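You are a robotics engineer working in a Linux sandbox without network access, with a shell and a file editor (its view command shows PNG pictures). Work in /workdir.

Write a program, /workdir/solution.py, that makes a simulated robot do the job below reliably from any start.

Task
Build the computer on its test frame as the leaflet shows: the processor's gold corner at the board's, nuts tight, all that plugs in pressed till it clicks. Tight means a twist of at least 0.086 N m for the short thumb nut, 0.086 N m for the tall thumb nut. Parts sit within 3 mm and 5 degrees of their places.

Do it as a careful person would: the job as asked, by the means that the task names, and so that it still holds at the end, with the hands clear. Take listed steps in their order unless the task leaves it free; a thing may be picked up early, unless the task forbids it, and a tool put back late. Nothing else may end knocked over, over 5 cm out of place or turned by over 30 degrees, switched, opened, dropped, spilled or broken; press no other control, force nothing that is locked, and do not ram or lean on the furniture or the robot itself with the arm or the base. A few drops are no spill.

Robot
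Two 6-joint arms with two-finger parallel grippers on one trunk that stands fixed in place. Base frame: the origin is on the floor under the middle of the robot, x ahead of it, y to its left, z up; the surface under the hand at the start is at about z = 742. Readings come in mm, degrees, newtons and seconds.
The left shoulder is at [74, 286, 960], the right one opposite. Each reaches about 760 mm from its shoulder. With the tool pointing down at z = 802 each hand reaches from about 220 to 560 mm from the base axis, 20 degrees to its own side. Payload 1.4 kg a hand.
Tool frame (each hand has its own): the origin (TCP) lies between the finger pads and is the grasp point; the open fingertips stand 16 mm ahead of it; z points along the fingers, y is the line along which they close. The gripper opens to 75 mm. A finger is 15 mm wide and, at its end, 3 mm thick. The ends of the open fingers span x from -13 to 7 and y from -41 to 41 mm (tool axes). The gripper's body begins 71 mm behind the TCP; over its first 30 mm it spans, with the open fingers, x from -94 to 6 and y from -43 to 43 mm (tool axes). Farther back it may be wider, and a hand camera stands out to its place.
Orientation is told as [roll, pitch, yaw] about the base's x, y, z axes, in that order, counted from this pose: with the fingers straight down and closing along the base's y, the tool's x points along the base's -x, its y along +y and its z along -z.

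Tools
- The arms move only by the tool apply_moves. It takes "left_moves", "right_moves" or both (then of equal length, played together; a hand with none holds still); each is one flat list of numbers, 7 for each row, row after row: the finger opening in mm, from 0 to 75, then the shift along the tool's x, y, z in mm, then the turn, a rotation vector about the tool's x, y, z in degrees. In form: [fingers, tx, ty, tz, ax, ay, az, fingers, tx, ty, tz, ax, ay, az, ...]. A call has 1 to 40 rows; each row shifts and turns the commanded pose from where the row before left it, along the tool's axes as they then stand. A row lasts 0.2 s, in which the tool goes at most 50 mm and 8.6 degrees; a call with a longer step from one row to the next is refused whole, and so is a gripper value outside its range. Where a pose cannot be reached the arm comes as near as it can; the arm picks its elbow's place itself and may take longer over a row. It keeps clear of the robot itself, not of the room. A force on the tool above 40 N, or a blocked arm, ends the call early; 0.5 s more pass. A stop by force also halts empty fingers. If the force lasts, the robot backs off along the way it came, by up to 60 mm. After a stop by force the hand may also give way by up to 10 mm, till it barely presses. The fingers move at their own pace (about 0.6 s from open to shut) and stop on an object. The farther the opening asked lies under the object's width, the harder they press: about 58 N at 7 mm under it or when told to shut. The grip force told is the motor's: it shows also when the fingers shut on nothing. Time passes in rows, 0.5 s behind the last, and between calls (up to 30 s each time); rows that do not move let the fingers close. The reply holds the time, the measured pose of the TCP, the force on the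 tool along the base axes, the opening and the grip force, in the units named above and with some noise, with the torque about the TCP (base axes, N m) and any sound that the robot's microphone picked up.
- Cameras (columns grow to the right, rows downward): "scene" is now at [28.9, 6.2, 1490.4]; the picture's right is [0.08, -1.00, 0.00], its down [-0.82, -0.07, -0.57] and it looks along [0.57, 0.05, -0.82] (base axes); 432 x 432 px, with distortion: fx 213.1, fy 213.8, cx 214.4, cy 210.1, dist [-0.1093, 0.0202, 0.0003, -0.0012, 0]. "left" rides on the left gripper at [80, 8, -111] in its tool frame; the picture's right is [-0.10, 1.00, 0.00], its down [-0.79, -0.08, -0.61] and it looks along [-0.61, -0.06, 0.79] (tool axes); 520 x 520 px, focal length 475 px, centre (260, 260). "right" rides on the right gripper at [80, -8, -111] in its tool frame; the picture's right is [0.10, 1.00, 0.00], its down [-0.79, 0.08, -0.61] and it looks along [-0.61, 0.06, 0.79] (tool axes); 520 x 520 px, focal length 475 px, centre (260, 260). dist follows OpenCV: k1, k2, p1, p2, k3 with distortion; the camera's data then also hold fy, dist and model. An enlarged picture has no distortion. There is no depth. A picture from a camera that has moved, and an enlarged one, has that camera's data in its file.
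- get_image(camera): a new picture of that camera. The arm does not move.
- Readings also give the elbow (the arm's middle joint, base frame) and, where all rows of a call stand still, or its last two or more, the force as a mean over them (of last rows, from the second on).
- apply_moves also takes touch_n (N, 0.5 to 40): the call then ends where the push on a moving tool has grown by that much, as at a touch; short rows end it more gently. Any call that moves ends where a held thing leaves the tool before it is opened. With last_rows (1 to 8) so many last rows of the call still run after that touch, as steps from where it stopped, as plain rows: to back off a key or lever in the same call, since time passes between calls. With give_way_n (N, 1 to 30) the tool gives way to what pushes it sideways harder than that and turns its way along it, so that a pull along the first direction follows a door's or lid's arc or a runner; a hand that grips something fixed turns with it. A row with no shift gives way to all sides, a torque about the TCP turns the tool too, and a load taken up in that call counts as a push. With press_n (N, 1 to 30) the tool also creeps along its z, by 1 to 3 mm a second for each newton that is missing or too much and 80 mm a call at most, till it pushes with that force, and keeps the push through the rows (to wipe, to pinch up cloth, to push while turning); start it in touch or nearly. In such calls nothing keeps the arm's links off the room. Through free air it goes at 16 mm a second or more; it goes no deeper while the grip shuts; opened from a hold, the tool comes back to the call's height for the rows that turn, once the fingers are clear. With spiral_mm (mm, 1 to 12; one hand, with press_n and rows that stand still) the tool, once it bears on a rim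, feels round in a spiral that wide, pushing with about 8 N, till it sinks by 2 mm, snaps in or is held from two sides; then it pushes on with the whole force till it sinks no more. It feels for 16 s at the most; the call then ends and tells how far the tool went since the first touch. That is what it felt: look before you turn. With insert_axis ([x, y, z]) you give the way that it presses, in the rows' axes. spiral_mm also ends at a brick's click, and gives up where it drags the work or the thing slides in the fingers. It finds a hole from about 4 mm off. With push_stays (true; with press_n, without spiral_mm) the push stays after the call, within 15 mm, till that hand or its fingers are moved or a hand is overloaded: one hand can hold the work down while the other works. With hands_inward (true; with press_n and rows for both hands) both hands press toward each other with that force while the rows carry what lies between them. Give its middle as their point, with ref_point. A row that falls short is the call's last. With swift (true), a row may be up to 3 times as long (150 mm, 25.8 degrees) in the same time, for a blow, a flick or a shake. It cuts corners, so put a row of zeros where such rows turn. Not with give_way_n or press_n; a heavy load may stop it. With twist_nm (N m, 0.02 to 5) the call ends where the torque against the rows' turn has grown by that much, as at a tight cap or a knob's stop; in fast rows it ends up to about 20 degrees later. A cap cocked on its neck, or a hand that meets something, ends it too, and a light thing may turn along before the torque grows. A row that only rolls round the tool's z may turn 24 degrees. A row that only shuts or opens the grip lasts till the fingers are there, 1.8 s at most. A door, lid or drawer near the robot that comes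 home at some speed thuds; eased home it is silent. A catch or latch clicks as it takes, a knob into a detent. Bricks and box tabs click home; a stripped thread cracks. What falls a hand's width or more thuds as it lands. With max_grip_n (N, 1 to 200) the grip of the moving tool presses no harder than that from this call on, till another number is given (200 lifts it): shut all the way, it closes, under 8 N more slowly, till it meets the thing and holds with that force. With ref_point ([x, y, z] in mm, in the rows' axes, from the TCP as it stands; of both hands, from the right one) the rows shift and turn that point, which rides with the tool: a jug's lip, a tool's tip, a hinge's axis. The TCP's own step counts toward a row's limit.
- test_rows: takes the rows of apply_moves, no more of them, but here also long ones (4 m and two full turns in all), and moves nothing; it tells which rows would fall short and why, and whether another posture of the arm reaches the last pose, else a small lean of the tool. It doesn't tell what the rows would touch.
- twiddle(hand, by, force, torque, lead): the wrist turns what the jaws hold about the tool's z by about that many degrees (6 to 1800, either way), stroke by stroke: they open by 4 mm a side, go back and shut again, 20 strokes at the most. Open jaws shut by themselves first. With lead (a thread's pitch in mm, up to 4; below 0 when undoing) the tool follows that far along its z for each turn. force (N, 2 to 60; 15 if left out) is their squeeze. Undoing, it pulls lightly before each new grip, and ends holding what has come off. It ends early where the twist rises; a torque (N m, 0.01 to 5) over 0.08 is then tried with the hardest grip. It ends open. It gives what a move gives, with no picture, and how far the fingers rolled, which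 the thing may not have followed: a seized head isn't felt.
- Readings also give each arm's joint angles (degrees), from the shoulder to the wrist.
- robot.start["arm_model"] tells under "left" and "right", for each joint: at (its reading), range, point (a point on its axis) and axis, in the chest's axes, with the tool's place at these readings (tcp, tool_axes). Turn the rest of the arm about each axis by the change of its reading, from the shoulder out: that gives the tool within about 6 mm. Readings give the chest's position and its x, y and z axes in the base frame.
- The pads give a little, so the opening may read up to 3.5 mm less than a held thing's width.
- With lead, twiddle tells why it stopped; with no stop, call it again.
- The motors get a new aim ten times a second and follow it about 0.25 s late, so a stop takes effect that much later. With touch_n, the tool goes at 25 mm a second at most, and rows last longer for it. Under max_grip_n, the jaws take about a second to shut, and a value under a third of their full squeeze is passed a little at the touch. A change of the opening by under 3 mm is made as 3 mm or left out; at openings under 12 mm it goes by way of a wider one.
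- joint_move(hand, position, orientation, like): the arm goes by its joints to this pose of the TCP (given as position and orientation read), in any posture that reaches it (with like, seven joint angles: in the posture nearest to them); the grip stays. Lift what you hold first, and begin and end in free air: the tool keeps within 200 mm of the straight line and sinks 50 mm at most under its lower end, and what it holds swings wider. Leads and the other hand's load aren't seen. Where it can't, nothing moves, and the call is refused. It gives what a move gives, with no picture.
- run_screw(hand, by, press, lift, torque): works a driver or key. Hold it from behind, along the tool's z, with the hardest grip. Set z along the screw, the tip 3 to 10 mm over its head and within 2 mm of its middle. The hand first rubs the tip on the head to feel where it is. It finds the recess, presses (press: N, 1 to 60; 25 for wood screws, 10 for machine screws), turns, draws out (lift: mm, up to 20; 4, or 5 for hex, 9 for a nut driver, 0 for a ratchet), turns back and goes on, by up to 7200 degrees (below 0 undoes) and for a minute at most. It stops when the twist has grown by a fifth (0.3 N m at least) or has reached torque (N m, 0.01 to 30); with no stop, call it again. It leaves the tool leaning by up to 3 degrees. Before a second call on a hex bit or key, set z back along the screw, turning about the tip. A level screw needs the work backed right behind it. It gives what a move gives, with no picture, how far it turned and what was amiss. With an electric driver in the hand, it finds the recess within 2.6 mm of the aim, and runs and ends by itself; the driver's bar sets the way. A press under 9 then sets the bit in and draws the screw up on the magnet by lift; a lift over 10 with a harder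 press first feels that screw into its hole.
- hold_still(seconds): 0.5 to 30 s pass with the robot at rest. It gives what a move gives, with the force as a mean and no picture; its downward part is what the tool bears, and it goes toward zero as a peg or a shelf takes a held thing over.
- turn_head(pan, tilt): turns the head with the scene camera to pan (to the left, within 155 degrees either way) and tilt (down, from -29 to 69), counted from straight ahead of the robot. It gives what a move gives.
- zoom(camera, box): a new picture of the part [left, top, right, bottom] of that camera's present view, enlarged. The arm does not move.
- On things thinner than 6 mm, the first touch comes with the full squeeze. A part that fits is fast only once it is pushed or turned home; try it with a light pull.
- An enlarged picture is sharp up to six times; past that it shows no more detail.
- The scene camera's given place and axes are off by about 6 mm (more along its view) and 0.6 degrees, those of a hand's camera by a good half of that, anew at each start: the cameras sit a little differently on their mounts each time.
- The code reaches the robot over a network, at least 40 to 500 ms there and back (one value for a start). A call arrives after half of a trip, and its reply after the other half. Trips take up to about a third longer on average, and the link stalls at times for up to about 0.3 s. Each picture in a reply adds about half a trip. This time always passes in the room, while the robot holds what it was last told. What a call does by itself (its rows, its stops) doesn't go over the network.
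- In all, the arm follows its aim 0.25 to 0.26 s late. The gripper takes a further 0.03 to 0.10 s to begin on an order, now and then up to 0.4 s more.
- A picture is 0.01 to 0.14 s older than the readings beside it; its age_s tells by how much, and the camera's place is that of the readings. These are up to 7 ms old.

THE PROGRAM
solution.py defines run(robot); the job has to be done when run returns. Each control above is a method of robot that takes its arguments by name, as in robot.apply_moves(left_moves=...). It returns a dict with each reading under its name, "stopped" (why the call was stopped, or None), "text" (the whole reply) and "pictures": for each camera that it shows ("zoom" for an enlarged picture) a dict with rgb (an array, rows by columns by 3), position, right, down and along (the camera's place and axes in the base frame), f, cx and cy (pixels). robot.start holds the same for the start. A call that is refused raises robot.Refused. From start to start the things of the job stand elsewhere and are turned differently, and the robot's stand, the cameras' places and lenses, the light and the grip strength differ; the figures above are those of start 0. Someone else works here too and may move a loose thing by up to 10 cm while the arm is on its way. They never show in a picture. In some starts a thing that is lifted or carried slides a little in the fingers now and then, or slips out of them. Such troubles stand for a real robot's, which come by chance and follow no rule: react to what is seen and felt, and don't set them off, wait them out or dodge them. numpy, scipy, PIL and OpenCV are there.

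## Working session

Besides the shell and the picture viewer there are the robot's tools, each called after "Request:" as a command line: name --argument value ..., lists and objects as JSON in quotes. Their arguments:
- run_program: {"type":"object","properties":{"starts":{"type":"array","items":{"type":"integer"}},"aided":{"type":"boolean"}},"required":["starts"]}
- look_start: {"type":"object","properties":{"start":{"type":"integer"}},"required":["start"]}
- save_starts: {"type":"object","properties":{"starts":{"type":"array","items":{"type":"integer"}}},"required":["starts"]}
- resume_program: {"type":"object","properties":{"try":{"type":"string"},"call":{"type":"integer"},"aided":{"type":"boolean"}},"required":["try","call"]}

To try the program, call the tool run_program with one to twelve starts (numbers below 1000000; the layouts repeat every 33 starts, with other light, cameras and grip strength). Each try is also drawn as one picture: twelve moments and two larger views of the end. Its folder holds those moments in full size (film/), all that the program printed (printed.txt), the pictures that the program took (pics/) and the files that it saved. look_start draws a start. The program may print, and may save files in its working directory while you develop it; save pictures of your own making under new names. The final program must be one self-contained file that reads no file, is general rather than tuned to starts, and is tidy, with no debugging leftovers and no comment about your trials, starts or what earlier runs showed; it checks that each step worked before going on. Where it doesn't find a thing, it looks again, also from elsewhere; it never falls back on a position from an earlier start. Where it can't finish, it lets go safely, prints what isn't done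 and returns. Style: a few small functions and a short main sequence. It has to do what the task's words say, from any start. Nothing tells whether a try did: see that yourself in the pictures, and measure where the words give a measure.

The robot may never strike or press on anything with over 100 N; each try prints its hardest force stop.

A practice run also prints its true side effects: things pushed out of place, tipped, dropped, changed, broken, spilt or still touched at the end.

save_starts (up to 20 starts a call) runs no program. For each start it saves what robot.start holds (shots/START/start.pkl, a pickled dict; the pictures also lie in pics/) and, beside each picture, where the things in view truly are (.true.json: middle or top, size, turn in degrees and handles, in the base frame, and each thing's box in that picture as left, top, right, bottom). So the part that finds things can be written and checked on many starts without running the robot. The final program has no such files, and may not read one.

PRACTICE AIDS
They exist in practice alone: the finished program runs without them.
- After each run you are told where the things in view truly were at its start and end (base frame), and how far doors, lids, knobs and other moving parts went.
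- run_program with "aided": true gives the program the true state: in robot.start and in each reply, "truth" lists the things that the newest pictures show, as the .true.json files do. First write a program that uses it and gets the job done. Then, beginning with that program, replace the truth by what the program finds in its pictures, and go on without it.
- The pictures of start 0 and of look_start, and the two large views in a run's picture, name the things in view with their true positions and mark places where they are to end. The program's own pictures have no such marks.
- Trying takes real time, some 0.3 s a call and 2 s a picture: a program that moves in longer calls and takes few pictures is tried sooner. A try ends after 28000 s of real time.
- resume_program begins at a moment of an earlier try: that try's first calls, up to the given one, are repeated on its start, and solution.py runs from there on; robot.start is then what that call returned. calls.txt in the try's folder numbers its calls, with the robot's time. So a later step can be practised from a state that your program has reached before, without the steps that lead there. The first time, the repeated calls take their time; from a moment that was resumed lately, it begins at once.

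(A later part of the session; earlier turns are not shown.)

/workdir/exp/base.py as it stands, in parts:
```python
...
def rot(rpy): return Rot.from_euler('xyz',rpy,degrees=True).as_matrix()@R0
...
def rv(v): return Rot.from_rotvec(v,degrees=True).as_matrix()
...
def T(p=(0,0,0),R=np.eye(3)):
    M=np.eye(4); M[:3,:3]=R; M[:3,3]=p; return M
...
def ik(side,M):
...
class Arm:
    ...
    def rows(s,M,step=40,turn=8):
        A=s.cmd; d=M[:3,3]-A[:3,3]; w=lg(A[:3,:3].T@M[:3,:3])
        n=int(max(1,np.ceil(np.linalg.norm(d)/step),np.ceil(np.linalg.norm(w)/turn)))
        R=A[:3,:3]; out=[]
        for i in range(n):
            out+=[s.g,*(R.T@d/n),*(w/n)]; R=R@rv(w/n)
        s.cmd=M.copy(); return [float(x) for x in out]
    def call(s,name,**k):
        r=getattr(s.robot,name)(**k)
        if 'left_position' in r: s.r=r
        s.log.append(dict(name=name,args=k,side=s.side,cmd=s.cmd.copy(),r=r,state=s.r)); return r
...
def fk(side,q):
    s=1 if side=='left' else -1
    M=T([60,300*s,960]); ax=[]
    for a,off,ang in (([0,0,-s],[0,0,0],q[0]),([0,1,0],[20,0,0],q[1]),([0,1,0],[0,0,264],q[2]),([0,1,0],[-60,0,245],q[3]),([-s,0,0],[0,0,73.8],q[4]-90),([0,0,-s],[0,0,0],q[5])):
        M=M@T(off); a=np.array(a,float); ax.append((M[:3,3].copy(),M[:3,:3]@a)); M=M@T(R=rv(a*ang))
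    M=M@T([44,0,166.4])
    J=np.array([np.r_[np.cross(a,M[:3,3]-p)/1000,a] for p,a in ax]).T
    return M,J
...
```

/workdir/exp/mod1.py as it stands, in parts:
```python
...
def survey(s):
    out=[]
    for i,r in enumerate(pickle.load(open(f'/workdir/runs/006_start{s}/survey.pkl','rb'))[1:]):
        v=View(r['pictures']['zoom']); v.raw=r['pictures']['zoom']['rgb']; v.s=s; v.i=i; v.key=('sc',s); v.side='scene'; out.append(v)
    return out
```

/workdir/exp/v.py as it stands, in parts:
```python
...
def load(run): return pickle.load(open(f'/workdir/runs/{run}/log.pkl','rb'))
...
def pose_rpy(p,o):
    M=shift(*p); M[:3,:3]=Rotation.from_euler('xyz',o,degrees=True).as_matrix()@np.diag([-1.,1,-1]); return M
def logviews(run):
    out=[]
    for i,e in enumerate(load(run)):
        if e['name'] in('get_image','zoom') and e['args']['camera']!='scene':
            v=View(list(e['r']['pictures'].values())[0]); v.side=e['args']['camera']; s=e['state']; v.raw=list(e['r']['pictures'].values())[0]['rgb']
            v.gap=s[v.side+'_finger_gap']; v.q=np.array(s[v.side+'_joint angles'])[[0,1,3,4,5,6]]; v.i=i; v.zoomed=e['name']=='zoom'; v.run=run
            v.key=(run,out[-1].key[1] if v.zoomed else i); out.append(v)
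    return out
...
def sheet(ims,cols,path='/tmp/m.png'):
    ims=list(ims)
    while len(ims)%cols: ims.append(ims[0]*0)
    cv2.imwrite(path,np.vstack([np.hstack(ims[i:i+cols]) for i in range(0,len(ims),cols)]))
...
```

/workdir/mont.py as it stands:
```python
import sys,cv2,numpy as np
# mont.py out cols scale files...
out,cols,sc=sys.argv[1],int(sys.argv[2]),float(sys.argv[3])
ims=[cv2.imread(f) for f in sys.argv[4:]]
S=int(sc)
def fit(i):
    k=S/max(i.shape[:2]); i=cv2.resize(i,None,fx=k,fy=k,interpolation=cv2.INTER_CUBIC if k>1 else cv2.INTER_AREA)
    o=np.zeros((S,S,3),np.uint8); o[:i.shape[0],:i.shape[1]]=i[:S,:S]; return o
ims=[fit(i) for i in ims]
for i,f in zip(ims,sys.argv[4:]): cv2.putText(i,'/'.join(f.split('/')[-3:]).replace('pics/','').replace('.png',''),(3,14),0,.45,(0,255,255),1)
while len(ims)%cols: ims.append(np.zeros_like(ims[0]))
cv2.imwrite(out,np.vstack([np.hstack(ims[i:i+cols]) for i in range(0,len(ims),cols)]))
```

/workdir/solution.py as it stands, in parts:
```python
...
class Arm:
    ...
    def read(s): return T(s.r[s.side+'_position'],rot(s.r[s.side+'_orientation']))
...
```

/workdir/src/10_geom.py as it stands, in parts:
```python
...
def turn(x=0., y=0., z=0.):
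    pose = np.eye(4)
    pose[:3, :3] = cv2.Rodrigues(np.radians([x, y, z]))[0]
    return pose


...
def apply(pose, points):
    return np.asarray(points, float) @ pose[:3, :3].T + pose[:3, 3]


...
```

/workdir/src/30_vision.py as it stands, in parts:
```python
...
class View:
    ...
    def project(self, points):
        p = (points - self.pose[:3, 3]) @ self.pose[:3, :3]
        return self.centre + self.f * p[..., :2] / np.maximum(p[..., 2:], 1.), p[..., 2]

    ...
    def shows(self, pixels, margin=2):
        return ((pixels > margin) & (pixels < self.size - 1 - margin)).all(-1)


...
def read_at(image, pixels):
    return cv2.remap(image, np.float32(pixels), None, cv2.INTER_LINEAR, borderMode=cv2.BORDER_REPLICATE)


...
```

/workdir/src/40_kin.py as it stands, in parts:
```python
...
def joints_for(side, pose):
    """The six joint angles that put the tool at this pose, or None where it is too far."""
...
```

```bash
cd /workdir; cat exp/base.py exp/e5.py exp/u.py; ls runs/006_start0 runs/006_start0/pics | head -50; cat shots/0/pics/*scene*.true.json | head -50
```

```text
import numpy as np, cv2, json, pickle, time
from scipy.spatial.transform import Rotation as Rot
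np.set_printoptions(precision=2,suppress=True,linewidth=200)
R0=np.diag([-1.,1,-1])
def rot(rpy): return Rot.from_euler('xyz',rpy,degrees=True).as_matrix()@R0
def rpy(R): return Rot.from_matrix(R@R0).as_euler('xyz',degrees=True)
def rv(v): return Rot.from_rotvec(v,degrees=True).as_matrix()
def lg(R): return Rot.from_matrix(R).as_rotvec(degrees=True)
def T(p=(0,0,0),R=np.eye(3)):
    M=np.eye(4); M[:3,:3]=R; M[:3,3]=p; return M
inv=np.linalg.inv
def ik(side,M):
    s=1 if side=='left' else -1
    x,z=M[:3,0],M[:3,2]
    W=M[:3,3]-166.4*z-44*x-[60,300*s,960]
    az=np.arctan2(W[1],W[0]); e=np.array([np.cos(az),np.sin(az),0]); n=np.array([-e[1],e[0],0])
    pitch=np.arctan2(z@e,z[2])%(2*np.pi); side_=np.arcsin(z@n)
    d=np.array([np.sin(pitch),np.cos(pitch)])
    r,h=np.array([W@e-20,W[2]])-73.8*d
    c=(r*r+h*h-264**2-252.2**2)/(2*264*252.2)
    if abs(c)>1: return None
    el=np.arccos(c); q2=np.arctan2(r,h)-np.arctan2(252.2*np.sin(el),264+252.2*c)
    q4=el+np.radians(13.76); q5=pitch-q2-q4
    k=np.cos(pitch)*e-np.sin(pitch)*np.array([0,0,1.])
    roll=np.arctan2(np.cross(k,x)@z,k@x)
    return np.degrees([-s*az,q2,q4,q5,np.pi/2+s*side_,-s*roll])
class Arm:
    def __init__(s,robot,side,log):
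        s.robot,s.side,s.log=robot,side,log; s.r=robot.start; s.cmd=s.read(); s.g=75
    def read(s): return T(s.r[s.side+'_position'],rot(s.r[s.side+'_orientation']))
    def rows(s,M,step=40,turn=8):
        A=s.cmd; d=M[:3,3]-A[:3,3]; w=lg(A[:3,:3].T@M[:3,:3])
        n=int(max(1,np.ceil(np.linalg.norm(d)/step),np.ceil(np.linalg.norm(w)/turn)))
        R=A[:3,:3]; out=[]
        for i in range(n):
            out+=[s.g,*(R.T@d/n),*(w/n)]; R=R@rv(w/n)
        s.cmd=M.copy(); return [float(x) for x in out]
    def call(s,name,**k):
        r=getattr(s.robot,name)(**k)
        if 'left_position' in r: s.r=r
        s.log.append(dict(name=name,args=k,side=s.side,cmd=s.cmd.copy(),r=r,state=s.r)); return r
    def go(s,M,step=40,turn=8,wait=0,**k):
        return s.call('apply_moves',**{s.side+'_moves':s.rows(M,step,turn)+[s.g,0,0,0,0,0,0]*wait},**k)
    def by(s,d,**k): return s.go(T(d)@s.cmd,**k)
    def grip(s,g,**k):
        s.g=g; return s.go(s.cmd,**k)
    def pic(s): return s.call('get_image',camera=s.side)
    def zoom(s,box): return s.call('zoom',camera=s.side,box=[float(b) for b in box])
    def show(s,tag=''):
        M=s.read(); r=s.r
        print(tag,'t',r['time_s'],'p',M[:3,3],'err',M[:3,3]-s.cmd[:3,3],lg(M[:3,:3]@s.cmd[:3,:3].T),'F',r[s.side+'_contact_force'],'g',r[s.side+'_finger_gap'],r[s.side+'_grip_force'],r['stopped'] or '')
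def run(robot):
    log=[]; L,R=Arm(robot,'left',log),Arm(robot,'right',log)
    try: main(robot,L,R)
    finally: pickle.dump(log,open('log.pkl','wb'))
KP=np.array([80,80,80,10,10,10.])
def fk(side,q):
    s=1 if side=='left' else -1
    M=T([60,300*s,960]); ax=[]
    for a,off,ang in (([0,0,-s],[0,0,0],q[0]),([0,1,0],[20,0,0],q[1]),([0,1,0],[0,0,264],q[2]),([0,1,0],[-60,0,245],q[3]),([-s,0,0],[0,0,73.8],q[4]-90),([0,0,-s],[0,0,0],q[5])):
        M=M@T(off); a=np.array(a,float); ax.append((M[:3,3].copy(),M[:3,:3]@a)); M=M@T(R=rv(a*ang))
    M=M@T([44,0,166.4])
    J=np.array([np.r_[np.cross(a,M[:3,3]-p)/1000,a] for p,a in ax]).T
    return M,J
def loaded(side,M,F,tau=(0,0,0)):
    q=ik(side,M); J=fk(side,q)[1]
    return fk(side,q+np.degrees(J.T@np.r_[F,tau]/KP))[0]
def main(robot,L,R):
    import itertools
    seen={}
    def note(r):
        for t in r.get('truth') or []:
            l=seen.setdefault(t['name'],[])
            if not any(np.linalg.norm(np.array(t['centre'])-u['centre'])<5 for u in l): l.append(t)
    note(robot.start)
    L.go(T([150,520,1000],rot([0,0,40]))); R.go(T([150,-520,1000],rot([0,0,-40])))
    L.call('turn_head',pan=0,tilt=58)
    for x,y in itertools.product((60,135,210,285),(130,205)): note(L.call('zoom',camera='scene',box=[x,y,x+85,y+85]))
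    print({k:len(v) for k,v in seen.items()})
    pickle.dump(seen,open('seen.pkl','wb'))
    MO={'left':T([80.05,8.1,-111.3],rv([-28.48,-31.42,91.8])),'right':T([80.35,-8.15,-111.75],rv([-30.56,-27.75,81.11]))}
    def orbit(A,p,zmin):
        s=1 if A.side=='left' else -1
        az=np.degrees(np.arctan2(p[1]-300*s,p[0]-60))
        for dy,pitch in((-95,5),(-45,-20),(0,-10),(45,-20),(95,5)):
            Rm=rv([0,0,az+dy])@rot([0,pitch,0]); d=Rm@np.array([-np.sin(.36),0,np.cos(.36)])
            for dist in(190,220,250,280):
                M=T(p-dist*d-Rm@MO[A.side][:3,3],Rm); q=ik(A.side,M)
                if M[2,3]>zmin and q is not None and q[2]>25 and abs(q[3])<84 and abs(q[5])<114 and M[0,3]>225 and (M@MO[A.side])[0,3]>150: break
            else: continue
            A.go(M)
            if 'out of reach' in A.r['text']: A.cmd=A.read(); continue
            c=A.pic()['pictures'][A.side]; v=np.array(p)-c['position']; u=260+c['f']*np.array([v@c['right'],v@c['down']])/(v@c['along'])
            u=np.clip(u,90,430); A.zoom([u[0]-87,u[1]-87,u[0]+87,u[1]+87])
    b=seen['main board'][0]; B=T(b['centre'],rv([0,0,b['yaw']]))
    pts=[(B@[x,y,-22,1])[:3] for x,y in((58,-133),(-5,-185),(-64,-185),(56,-230),(-45,-237),(-45,-135))]
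    rest=[np.array(t['centre']) for k in('short thumb nut','tall thumb nut','beeper','finned cooler','cooler fan') for t in seen.get(k,[])]
    for p in pts+[p for p in rest if p[1]>0]: orbit(L,p,835)
    L.go(T([150,520,1000],rot([0,0,40])))
    for p in [p for p in rest if p[1]<=0]: orbit(R,p,875)
    for k in('memory module','graphics card','power supply'): orbit(R,np.array(seen[k][0]['centre']),895)
import sys; sys.path.insert(0,'/workdir/exp')
from base import *
KNOWN=('time_s','left_','right_','left joints','right joints','chest','head pan')
def extra(r): return [l for l in r['text'].split('\n') if not l.startswith(KNOWN)]
def load(run): return pickle.load(open(f'/workdir/runs/{run}/log.pkl','rb'))
def cam_T(c):
    R=np.stack([c['right'],c['down'],c['along']],1); U,_,V=np.linalg.svd(R); return T(c['position'],U@V)
def rect(pics,M,xr,yr,z,s,grid=10,poses=None):
    X,Y=np.meshgrid(np.arange(xr[0],xr[1],1/s),np.arange(yr[1],yr[0],-1/s))
    P=np.stack([X,Y,np.full_like(X,z)],-1)@M[:3,:3].T+M[:3,3]; can=np.zeros(X.shape+(3,),np.uint8)
    for i,c in enumerate(pics):
        C=cam_T(c) if poses is None else poses[i]
        d=(P-C[:3,3])@C[:3,:3]; u=c['cx']+c['f']*d[...,0]/d[...,2]; v=c['cy']+c['f']*d[...,1]/d[...,2]
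        n=c['rgb'].shape[0]; m=(u>1)&(u<n-2)&(v>1)&(v<n-2)
        can[m]=cv2.remap(c['rgb'],u.astype('f4'),v.astype('f4'),cv2.INTER_CUBIC)[m][:,::-1]
    can=(255*(can/255)**.75).astype(np.uint8)
    if grid:
        for x in np.arange(np.ceil(xr[0]/grid)*grid,xr[1],grid):
            cv2.putText(can,'%d'%x,(int((x-xr[0])*s)-10,12),0,.4,(0,255,255),1)
            for y in np.arange(np.ceil(yr[0]/grid)*grid,yr[1],grid): cv2.circle(can,(int(round((x-xr[0])*s)),int(round((yr[1]-y)*s))),1,(255,0,255),-1)
        for y in np.arange(np.ceil(yr[0]/grid)*grid,yr[1],grid): cv2.putText(can,'%d'%y,(0,int((yr[1]-y)*s)+4),0,.4,(0,255,255),1)
    return can
def survey(s): return [r['pictures']['zoom'] for r in pickle.load(open(f'/workdir/runs/006_start{s}/survey.pkl','rb'))[1:]]
runs/006_start0:
calls.txt
film
film.png
pics
printed.txt
solution.py
survey.pkl

runs/006_start0/pics:
000_left.json
000_left.png
000_right.json
000_right.png
000_scene.json
000_scene.png
003_scene.json
003_scene.png
004_zoom.json
004_zoom.png
005_zoom.json
005_zoom.png
006_zoom.json
006_zoom.png
007_zoom.json
007_zoom.png
008_zoom.json
008_zoom.png
009_zoom.json
009_zoom.png
010_zoom.json
010_zoom.png
011_zoom.json
011_zoom.png
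{"time_s": 0.0, "things": [{"name": "test frame", "centre": [434.0, 8.0, 758.0], "size": [310.0, 220.0, 33.0], "yaw": -88.0, "tilt": 0, "foot_top_z": [742.0, 775.0], "box": [179, 210, 263, 261]}, {"name": "main board", "centre": [531.0, 303.0, 779.0], "size": [170.0, 170.0, 35.0], "yaw": -87.0, "tilt": 0, "foot_top_z": [762.0, 797.0], "box": [129, 195, 176, 223]}, {"name": "processor", "centre": [304.0, 235.0, 758.0], "size": [38.0, 38.0, 4.0], "yaw": 3.0, "tilt": 0, "foot_top_z": [756.0, 760.0], "box": [152, 252, 164, 262]}, {"name": "finned cooler", "centre": [246.0, 104.0, 759.0], "size": [58.0, 106.0, 35.0], "yaw": -43.0, "tilt": 0, "foot_top_z": [742.0, 777.0], "box": [179, 265, 203, 291]}, {"name": "power supply", "centre": [370.0, -347.0, 788.0], "size": [40.0, 150.0, 81.0], "yaw": -89.0, "tilt": 0, "foot_top_z": [748.0, 829.0], "box": [305, 226, 334, 274]}, {"name": "tall thumb nut", "centre": [427.0, 414.0, 752.0], "size": [16.0, 16.0, 42.0], "yaw": 89.0, "tilt": 95, "foot_top_z": [742.0, 761.0], "box": [117, 223, 128, 227]}, {"name": "memory module", "centre": [434.0, -189.0, 766.0], "size": [6.0, 133.0, 37.0], "yaw": -91.0, "tilt": 2, "foot_top_z": [748.0, 785.0], "box": [271, 217, 275, 250]}, {"name": "solid state drive", "centre": [579.0, -192.0, 798.0], "size": [7.0, 70.0, 100.0], "yaw": -91.0, "tilt": 0, "foot_top_z": [748.0, 848.0], "box": [271, 184, 277, 210]}, {"name": "aerial", "centre": [592.0, -298.0, 802.0], "size": [12.0, 12.0, 108.0], "yaw": -91.0, "tilt": 0, "foot_top_z": [748.0, 856.0], "box": [293, 189, 304, 206]}, {"name": "tall thumb nut", "centre": [386.0, 284.0, 754.0], "size": [16.0, 16.0, 42.0], "yaw": -167.0, "tilt": 85, "foot_top_z": [742.0, 767.0], "box": [144, 234, 156, 239]}, {"name": "memory module", "centre": [433.0, -231.0, 766.0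], "size": [6.0, 133.0, 37.0], "yaw": -91.0, "tilt": 2, "foot_top_z": [748.0, 785.0], "box": [282, 219, 287, 251]}, {"name": "solid state drive", "centre": [578.0, -237.0, 798.0], "size": [7.0, 70.0, 100.0], "yaw": -91.0, "tilt": 0, "foot_top_z": [748.0, 848.0], "box": [281, 185, 289, 211]}, {"name": "aerial", "centre": [591.0, -353.0, 802.0], "size": [12.0, 12.0, 108.0], "yaw": -91.0, "tilt": 0, "foot_top_z": [748.0, 856.0]}, {"name": "graphics card", "centre": [432.0, -278.0, 782.0], "size": [15.0, 130.0, 69.0], "yaw": -91.0, "tilt": 3, "foot_top_z": [747.0, 817.0], "box": [293, 215, 304, 252]}, {"name": "cooler fan", "centre": [298.0, -266.0, 755.0], "size": [60.0, 60.0, 15.0], "yaw": -143.0, "tilt": 0, "foot_top_z": [748.0, 763.0], "box": [284, 259, 308, 282]}, {"name": "beeper", "centre": [614.0, 121.0, 748.0], "size": [12.0, 12.0, 16.0], "yaw": -38.0, "tilt": 90, "foot_top_z": [742.0, 754.0]}]}
```

View /workdir/start0/pics/000_scene.png

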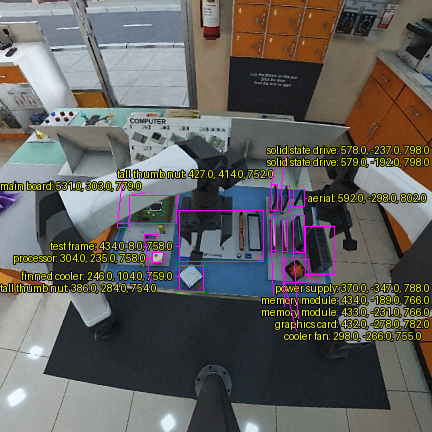

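```bash
cd /workdir; cat > /tmp/a.py <<'E'
exec(open('exp/v.py').read()); exec(open('exp/mod1.py').read())
ims=[]
for s in (0,1,2,3):
    vs=survey(s)
    if s==0: print([ (v.f,v.centre) for v in vs])
    M=turn(z=-90)
    Xg,Yg=np.meshgrid(np.arange(-560,560,1.2),np.arange(760,150,-1.2)); P=apply(M,np.stack([Xg,Yg,Xg*0+748],-1)); can=np.zeros(Xg.shape+(3,),np.uint8)
    for v in vs:
        u,d=v.project(P); m=v.shows(u,0); can[m]=read_at(v.raw,u)[m][:,::-1]
    ims.append(can)
sheet(ims,2)
E
rm -f /tmp/m.png; python /tmp/a.py; grep -n "zoom" runs/006_start0/solution.py; ls pics
```

```text
[(982.6, array([726.5, 302.3])), (1062.2, array([372.9, 305.2])), (1051.7, array([ -8.7, 305.1])), (951.4, array([-348.5,  300.8])), (955.2, array([718.2, -82.9])), (1036.9, array([371.5, -97.4])), (1026.9, array([ -7.4, -96.5])), (921.3, array([-337.5,  -76.4]))]
20:        out.append(robot.zoom(camera='scene',box=[x,y,x+85,y+85]))
```

View /tmp/m.png

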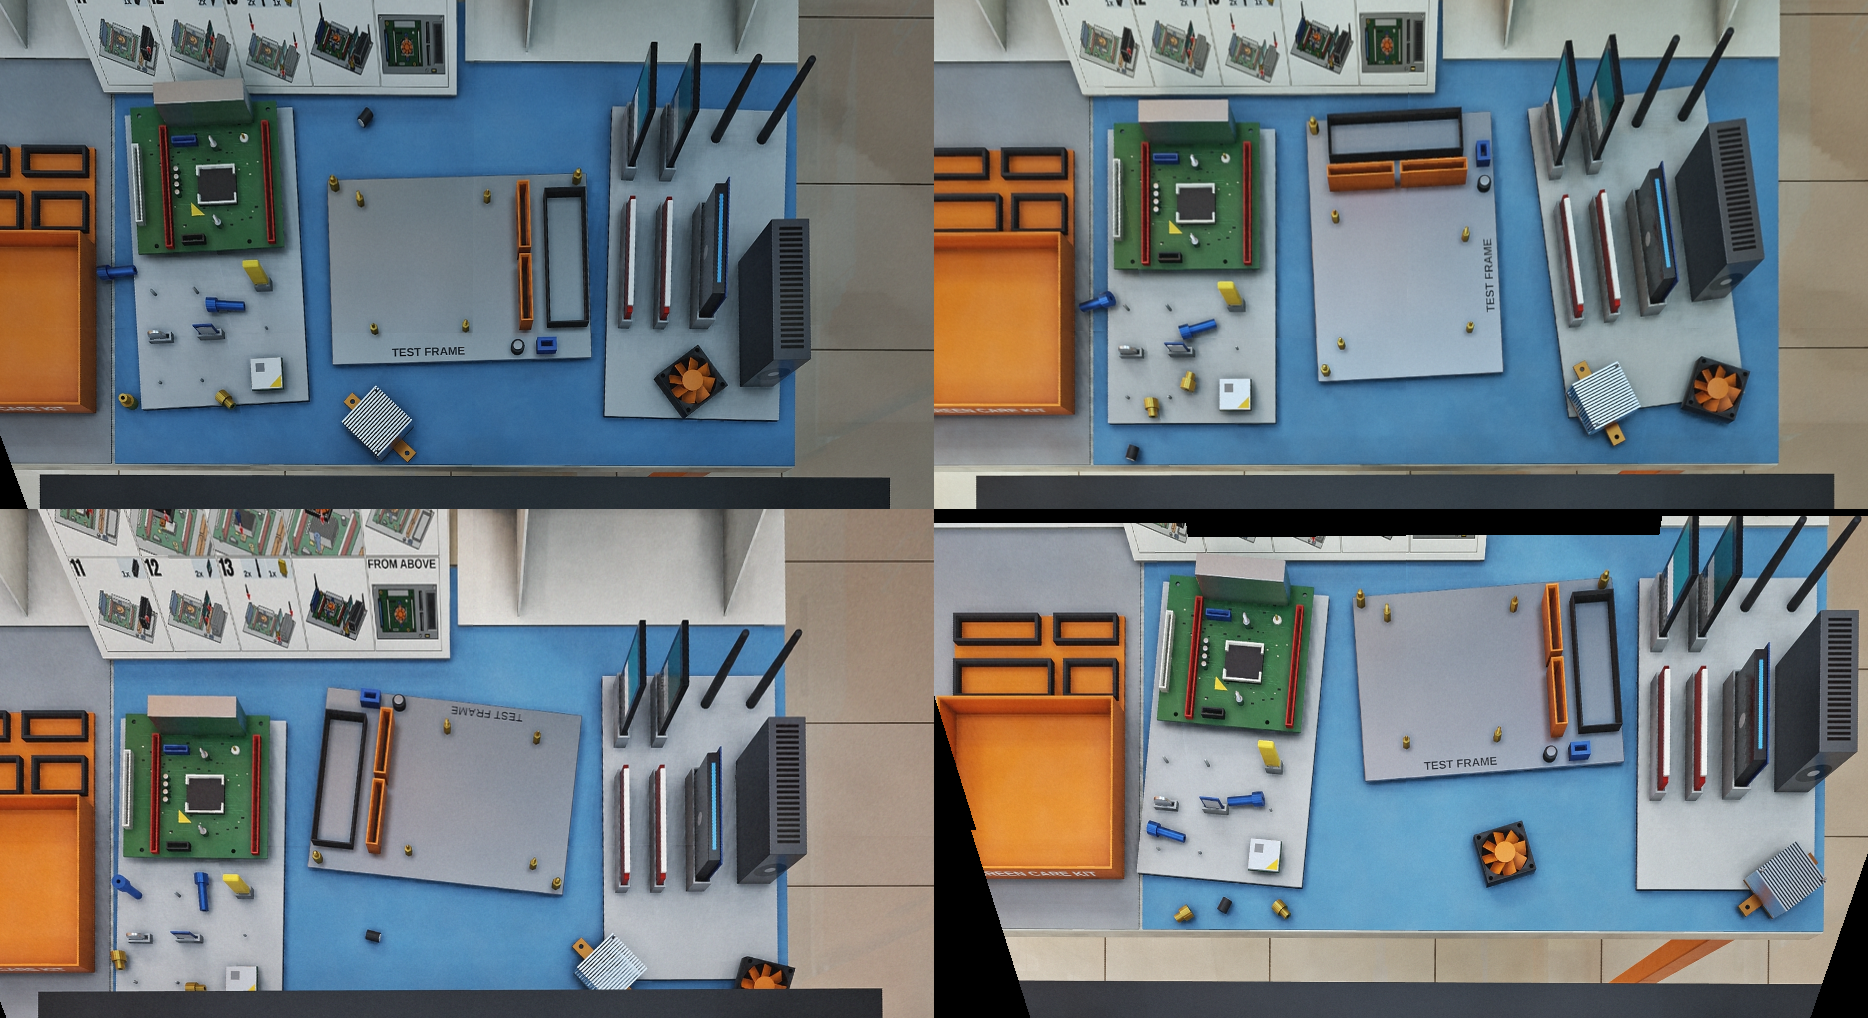

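```bash
cd /workdir; cat > exp/e6.py <<'E'
def main(robot,L,R):
    rng=np.random.default_rng(1)
    def both(ML,MR,n=None,**k):
        a,b=L.rows(ML),R.rows(MR)
        while len(a)<len(b): a+=[L.g,0,0,0,0,0,0]
        while len(b)<len(a): b+=[R.g,0,0,0,0,0,0]
        r=L.call('apply_moves',left_moves=a,right_moves=b,**k); R.r=r; L.log[-1]['cmds']=dict(left=L.cmd.copy(),right=R.cmd.copy()); return r
    P={'left':T([380,180,900],rot([0,0,-20])),'right':T([470,-200,900],rot([0,-10,70]))}
    both(P['left'],P['right'])
    q={k:ik(k,P[k]) for k in P}; q0={k:v.copy() for k,v in q.items()}
    for i in range(150):
        if i%5==0: d={k:rng.choice([-1,1],6)*rng.choice([0,.1,.2,.4],6) for k in q}; d={k:np.where(abs(q[k]-q0[k])>2,-np.sign(q[k]-q0[k])*abs(d[k]),d[k]) for k in q}
        for k in q: q[k]=q[k]+d[k]*(i%25<22)
        both(fk('left',q['left'])[0],fk('right',q['right'])[0])
    for rep in range(3):
        both(T([0,0,20])@P['left'],T([0,0,20])@P['right'])
        for i in range(10): both(T([0,0,-2*(rep+1)])@L.cmd,T([0,0,-2*(rep+1)])@R.cmd)
    L.call('turn_head',pan=0,tilt=58)
    for tilt,yaw in((45,-90),(45,0),(80,0)):
        RL=rv([-tilt,0,0])@rot([0,0,yaw]); RR=rv([tilt,0,0])@rot([0,0,-yaw])
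        c=np.array([400,0,930.])
        both(T(c-70*RL[:,2],RL),T(c-70*RR[:,2],RR)); L.g=R.g=16
        for d in(40,30,24,20,16,12,8):
            r=both(T(c-d*RL[:,2],RL),T(c-d*RR[:,2],RR))
            print(tilt,yaw,d,L.read()[:3,3]-L.cmd[:3,3],R.read()[:3,3]-R.cmd[:3,3],r['stopped'],[l for l in r['text'].split('\n') if not l.startswith(('time_s','left_','right_','chest','head'))])
            if 'reach' in r['text'] or r['stopped']: L.cmd=L.read(); R.cmd=R.read(); break
        L.call('zoom',camera='scene',box=[155,170,275,290])
        both(T(c-70*RL[:,2],RL),T(c-70*RR[:,2],RR))
E
cat exp/base.py exp/e6.py > solution.py
```

```text
(no output)
```

Request:
run_program --starts '[0]'

```text
start 0: the program ran to its end; ended at 184 s after 215 calls; force stops 0; side effects: none; picture: runs/013_start0/film.png
truly, at the start (base frame, mm): test frame middle [434.0, 8.0, 758.0], turned -88.0 degrees; main board middle [531.0, 303.0, 779.0], turned -87.0 degrees; processor middle [304.0, 235.0, 758.0], turned 3.0 degrees; finned cooler middle [246.0, 104.0, 759.0], turned -43.0 degrees; power supply middle [370.0, -347.0, 788.0], turned -89.0 degrees; tall thumb nut middle [427.0, 414.0, 752.0], turned 89.0 degrees; memory module middle [434.0, -189.0, 766.0], turned -91.0 degrees; solid state drive middle [579.0, -192.0, 798.0], turned -91.0 degrees; aerial middle [592.0, -298.0, 802.0], turned -91.0 degrees; tall thumb nut middle [386.0, 284.0, 754.0], turned -167.0 degrees; memory module middle [433.0, -231.0, 766.0], turned -91.0 degrees; solid state drive middle [578.0, -237.0, 798.0], turned -91.0 degrees; aerial middle [591.0, -353.0, 802.0], turned -91.0 degrees; graphics card middle [432.0, -278.0, 782.0], turned -91.0 degrees; cooler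 fan middle [298.0, -266.0, 755.0], turned -143.0 degrees; beeper middle [614.0, 121.0, 748.0], turned -38.0 degrees
truly, at the end (base frame, mm): test frame middle [434.0, 8.0, 758.0], turned -88.0 degrees; main board middle [531.0, 303.0, 779.0], turned -87.0 degrees; processor middle [304.0, 235.0, 758.0], turned 3.0 degrees; finned cooler middle [246.0, 104.0, 759.0], turned -43.0 degrees; power supply middle [370.0, -347.0, 788.0], turned -89.0 degrees; tall thumb nut middle [427.0, 414.0, 752.0], turned 89.0 degrees; memory module middle [434.0, -189.0, 766.0], turned -91.0 degrees; solid state drive middle [579.0, -192.0, 798.0], turned -91.0 degrees; short thumb nut middle [274.0, 283.0, 755.0], turned -42.0 degrees; tall thumb nut middle [386.0, 284.0, 754.0], turned -167.0 degrees; memory module middle [433.0, -231.0, 766.0], turned -91.0 degrees; solid state drive middle [578.0, -237.0, 798.0], turned -91.0 degrees; graphics card middle [432.0, -278.0, 782.0], turned -91.0 degrees; cooler fan middle [298.0, -266.0, 755.0], turned -143.0 degrees; beeper middle [614.0, 121.0, 748.0], turned -38.0 degrees; boot stick middle [412.0, 241.0, 773.0], turned -87.0 degrees
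.0, -90.0]", "right joints allow a turn about the tool's z of: [90.0, -150.0]"]
45 0 30 [-0.4   0.59  5.09] [-0.2  -0.29  3.79] None ["left joints allow a turn about the tool's z of: [150.0, -90.0]", "right joints allow a turn about the tool's z of: [80.0, -150.0]"]
45 0 24 [0.2  1.53 4.53] [ 0.4  -2.03  4.03] None ["left joints allow a turn about the tool's z of: [150.0, -80.0]", "right joints allow a turn about the tool's z of: [80.0, -150.0]"]
45 0 20 [0.1  4.46 1.96] [ 0.5  -3.66  1.86] None ["left joints allow a turn about the tool's z of: [150.0, -80.0]", "right joints allow a turn about the tool's z of: [80.0, -150.0]"]
45 0 16 [0.9  6.99 0.59] [ 1.5  -5.89  0.79] None ["left joints allow a turn about the tool's z of: [150.0, -80.0]", "right joints allow a turn about the tool's z of: [80.0, -150.0]"]
45 0 12 [ 1.7   9.81 -1.19] [ 1.8  -8.71 -0.79] None ["left joints allow a turn about the tool's z of: [150.0, -80.0]", "right joints allow a turn about the tool's z of: [80.0, -150.0]"]
45 0 8 [ 1.8  12.34 -3.76] [  2.2  -11.44  -3.56] None ["left joints allow a turn about the tool's z of: [160.0, -80.0]", "right joints allow a turn about the tool's z of: [80.0, -160.0]"]
80 0 40 [-0.2  -0.59  3.15] [0.3  0.49 3.65] None ["left joints allow a turn about the tool's z of: [180.0, -60.0]", "right joints allow a turn about the tool's z of: [60.0, -180.0]"]
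80 0 30 [-0.7  -0.04  3.79] [ 0.   -1.16  2.69] None ["left joints allow a turn about the tool's z of: [180.0, -60.0]", "right joints allow a turn about the tool's z of: [60.0, -180.0]"]
80 0 24 [-0.8   0.16  2.33] [-0.2  -1.06  1.73] None ["left joints allow a turn about the tool's z of: [180.0, -60.0]", "right joints allow a turn about the tool's z of: [60.0, -180.0]"]
80 0 20 [-1.6   0.6   1.23] [-0.7  -0.7   1.53] None ["left joints allow a turn about the tool's z of: [180.0, -50.0]", "right joints allow a turn about the tool's z of: [50.0, -180.0]"]
80 0 16 [-0.5   0.84  1.52] [ 0.1  -0.44  2.22] None ["left joints allow a turn about the tool's z of: [180.0, -50.0]", "right joints allow a turn about the tool's z of: [50.0, -180.0]"]
80 0 12 [-0.4   1.58  0.22] [ 0.6  -1.08  1.82] None ["left joints allow a turn about the tool's z of: [180.0, -50.0]", "right joints allow a turn about the tool's z of: [50.0, -180.0]"]
80 0 8 [ 0.1   2.72 -0.89] [ 1.5  -2.62  2.51] None ["left joints allow a turn about the tool's z of: [180.0, -50.0]", "right joints allow a turn about the tool's z of: [50.0, -180.0]"]
```

```bash
cd /workdir; head -8 runs/013_start0/printed.txt | cut -c1-150; python mont.py /tmp/m.png 3 432 runs/013_start0/pics/*zoom.png; cat > /tmp/a.py <<'E'
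exec(open('exp/v.py').read())
L=load('013_start0'); print(L[5]['r']['text']); print(L[5]['r'].keys())
for side in SIDE:
    A=np.array([joints_for(side,e['cmds'][side]) for e in L[:184]])
    Q=np.array([joints_for(side,pose_rpy(e['r'][side+'_position'],e['r'][side+'_orientation'])) for e in L[:184]])
    R=np.array([np.delete(e['r'][side+'_joint angles'],2) for e in L[:184]])
    np.savez('/tmp/f_'+side,A=A,Q=Q,R=R)
import matplotlib; matplotlib.use('Agg'); import matplotlib.pyplot as plt
f,ax=plt.subplots(6,2,figsize=(18,12))
for c,side in enumerate(SIDE):
    d=np.load('/tmp/f_%s.npz'%side)
    for j in range(6): ax[j,c].plot(d['A'][:151,j],'.-'); ax[j,c].plot(d['Q'][:151,j],'.-'); ax[j,c].grid()
plt.tight_layout(); plt.savefig('/tmp/p.png',dpi=90)
E
python /tmp/a.py
```

```text
45 -90 40 [ 0.7  -0.28  2.42] [1.6  0.98 3.72] None ["left joints allow a turn about the tool's z of: [60.0, -180.0]", "right joints allow a turn abou
45 -90 30 [ 1.2   7.89 -0.31] [ 2.4  -6.89  2.09] None ["left joints allow a turn about the tool's z of: [60.0, -180.0]", "right joints allow a turn a
45 -90 24 [ 1.3  12.53 -1.67] [  2.2  -12.03   1.03] None ["left joints allow a turn about the tool's z of: [60.0, -170.0]", "right joints allow a tur
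45 -90 20 [ 1.7  16.56 -1.84] [  2.5  -15.26   0.76] None ["left joints allow a turn about the tool's z of: [60.0, -170.0]", "right joints allow a tur
45 -90 16 [ 1.7  20.09 -3.81] [  2.8  -18.69  -0.61] None ["left joints allow a turn about the tool's z of: [60.0, -170.0]", "right joints allow a tur
45 -90 12 [ 1.5  23.61 -5.69] [  2.5  -22.21  -2.69] None ["left joints allow a turn about the tool's z of: [60.0, -170.0]", "right joints allow a tur
45 -90 8 [ 1.9  27.24 -7.06] [  2.9  -26.14  -3.86] None ["left joints allow a turn about the tool's z of: [70.0, -170.0]", "right joints allow a turn
45 0 40 [-0.8  -0.38  3.12] [0.4  0.08 3.42] None ["left joints allow a turn about the tool's z of: [150.0, -90.0]", "right joints allow a turn about 
time_s: 7.0
left_position: [377.8, 186.8, 890.5]
left_orientation: [-1.6, 2.4, -18.7]
left_contact_force: [-3.5, 1.1, -0.6]
left_wrist_torque: [-0.04, -0.04, 0.09]
left_finger_gap: 74.9
left_grip_force: 0.2
left_joint angles: [18.8, 28.8, 0.0, 89.4, 64.2, 88.4, 0.1]
left_elbow: [199.1, 253.0, 1190.9]
right_position: [487.3, -202.5, 908.0]
right_orientation: [-3.9, -10.8, 69.3]
right_contact_force: [-10.4, -2.0, -2.5]
right_wrist_torque: [-0.03, -0.08, 0.05]
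right_finger_gap: 74.9
right_grip_force: 0.0
right_joint angles: [15.0, 35.3, 0.0, 73.8, 61.4, 83.6, -53.4]
right_elbow: [227.1, -254.9, 1176.0]
left joints allow a turn about the tool's z of: [120.0, -120.0]
right joints allow a turn about the tool's z of: [180.0, -60.0]
chest position: [0.0, -0.1, 960.0]
chest axes: [[1.0, 0.0, 0.0], [0.0, 1.0, 0.0], [0.0, 0.0, 1.0]]
head pan, tilt: [4.7, 55.3]
dict_keys(['stopped', 'text', 'time_s', 'left_position', 'left_orientation', 'left_contact_force', 'left_wrist_torque', 'left_finger_gap', 'left_grip_force', 'left_joint angles', 'left_elbow', 'right_position', 'right_orientation', 'right_contact_force', 'right_wrist_torque', 'right_finger_gap', 'right_grip_force', 'right_joint angles', 'right_elbow', "left joints allow a turn about the tool's z of", "right joints allow a turn about the tool's z of", 'chest position', 'chest axes', 'head pan, tilt', 'pictures'])Traceback (most recent call last):
  File "/tmp/a.py", line 8, in <module>
    import matplotlib; matplotlib.use('Agg'); import matplotlib.pyplot as plt
    ^^^^^^^^^^^^^^^^^
ModuleNotFoundError: No module named 'matplotlib'
```

View /tmp/m.png

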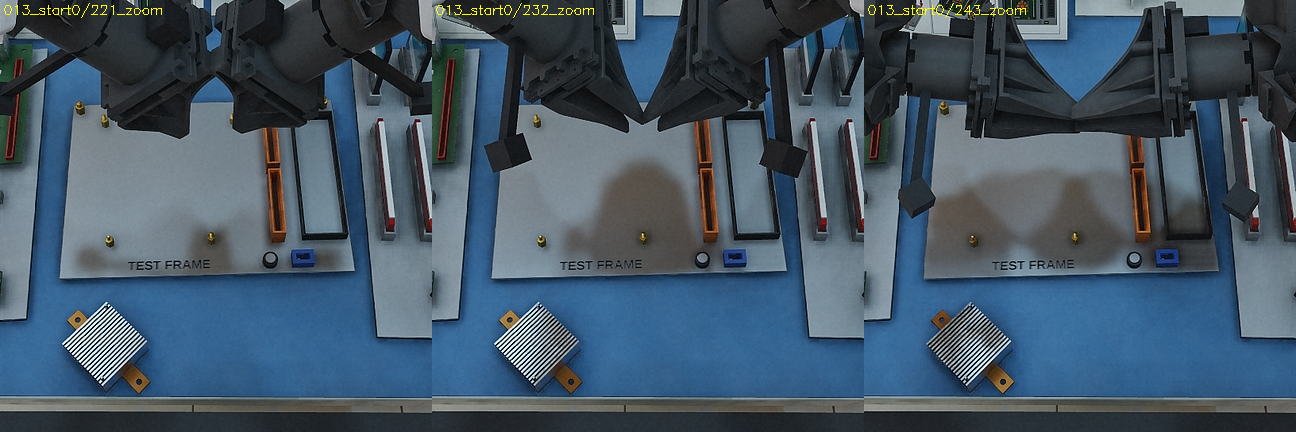

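```bash
cd /workdir; cat >> exp/v.py <<'E'
def plot(series,w=900,h=170,title=''):
    im=np.full((h,w,3),255,np.uint8); series=[np.asarray(s,float) for s in series]; lo,hi=min(s.min() for s in series),max(s.max() for s in series); n=max(map(len,series))
    for s,c in zip(series,[(200,0,0),(0,0,220),(0,150,0),(0,0,0),(200,0,200),(0,160,200)]):
        p=np.c_[40+np.arange(len(s))*(w-45)/max(n-1,1),h-8-(s-lo)/(hi-lo+1e-9)*(h-16)]; cv2.polylines(im,[np.int32(p*16)],False,c,1,cv2.LINE_AA,4)
    cv2.putText(im,'%.1f %s'%(hi,title),(0,14),0,.45,(0,0,0),1); cv2.putText(im,'%.1f'%lo,(0,h-4),0,.45,(0,0,0),1); im[-1]=150; return im
E
cat > /tmp/a.py <<'E'
exec(open('exp/v.py').read())
D=[np.load('/tmp/f_%s.npz'%s) for s in SIDE]
sheet([plot([d['A'][1:151,j],d['Q'][1:151,j]]) for j in range(6) for d in D],2)
for d,side in zip(D,SIDE):
    print(side); print((d['Q']-d['A'])[151:184].round(2)[[0,1,2,3,4,5,6,8,10,11,12,13,14,16,18,21,22,23,24,25,27,30,32]])
E
rm /tmp/m.png; python /tmp/a.py
```

```text
left
[[ 0.25  0.42 -0.32  0.11 -0.    0.15]
 [ 0.19  0.11 -0.26  0.25 -0.    0.09]
 [ 0.16 -0.01  0.03  0.08 -0.    0.06]
 [ 0.16 -0.04 -0.26  0.2   0.    0.06]
 [ 0.21 -0.07 -0.3   0.27  0.    0.11]
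 [ 0.13 -0.17 -0.19  0.17  0.    0.03]
 [ 0.13 -0.26 -0.14  0.2   0.    0.03]
 [ 0.15 -0.43 -0.22  0.15  0.    0.05]
 [ 0.21 -0.47 -0.22  0.28  0.    0.11]
 [ 0.25  0.13  0.5  -0.23 -0.    0.05]
 [ 0.22  0.06 -0.12  0.05  0.    0.12]
 [ 0.13 -0.09 -0.09  0.08  0.    0.03]
 [ 0.23 -0.22 -0.13  0.25  0.    0.13]
 [ 0.16 -0.2  -0.32  0.13  0.    0.06]
 [ 0.16 -0.36 -0.1   0.16  0.    0.06]
 [ 0.17 -0.47 -0.12  0.09  0.    0.07]
 [ 0.14  0.21  0.48 -0.6  -0.    0.04]
 [ 0.07  0.1  -0.2  -0.1   0.   -0.03]
 [ 0.09 -0.13  0.01  0.02  0.   -0.01]
 [ 0.11 -0.31 -0.1   0.01  0.    0.01]
 [ 0.15 -0.49 -0.11  0.2   0.   -0.05]
 [ 0.16 -0.2  -0.55  0.35  0.    0.06]
 [ 0.26 -0.14 -0.57  0.22  0.    0.06]]
right
[[-0.19  0.06  0.82 -0.42 -0.33  0.14]
 [-0.22  0.01  0.47 -0.16 -0.36  0.13]
 [-0.18 -0.15  0.42 -0.22 -0.41  0.11]
 [-0.18 -0.1   0.38 -0.1  -0.37  0.19]
 [-0.25 -0.06  0.14 -0.02 -0.41  0.04]
 [-0.18 -0.21  0.29 -0.12 -0.35  0.13]
 [-0.19 -0.15 -0.05  0.03 -0.37  0.13]
 [-0.21 -0.26  0.01 -0.06 -0.4   0.14]
 [-0.21 -0.46  0.14 -0.12 -0.43  0.05]
 [-0.23  0.05  0.82 -0.46 -0.42  0.11]
 [-0.13  0.   -0.   -0.08 -0.43  0.08]
 [-0.08 -0.09 -0.24  0.02 -0.39  0.16]
 [-0.11 -0.11 -0.09  0.03 -0.37  0.11]
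 [-0.15 -0.36 -0.31  0.14 -0.36  0.12]
 [-0.09 -0.38 -0.12 -0.02 -0.37  0.08]
 [-0.14 -0.49 -0.03 -0.01 -0.36  0.14]
 [-0.15  0.55  0.57 -0.42 -0.37  0.05]
 [-0.08  0.21  0.03 -0.05 -0.38  0.09]
 [-0.03  0.18 -0.1   0.02 -0.32  0.15]
 [-0.11 -0.02 -0.08 -0.07 -0.37  0.11]
 [-0.03 -0.27 -0.37  0.11 -0.36  0.15]
 [-0.18 -0.46 -0.13  0.06 -0.37  0.1 ]
 [-0.14 -0.4  -0.2   0.16 -0.42  0.12]]
```

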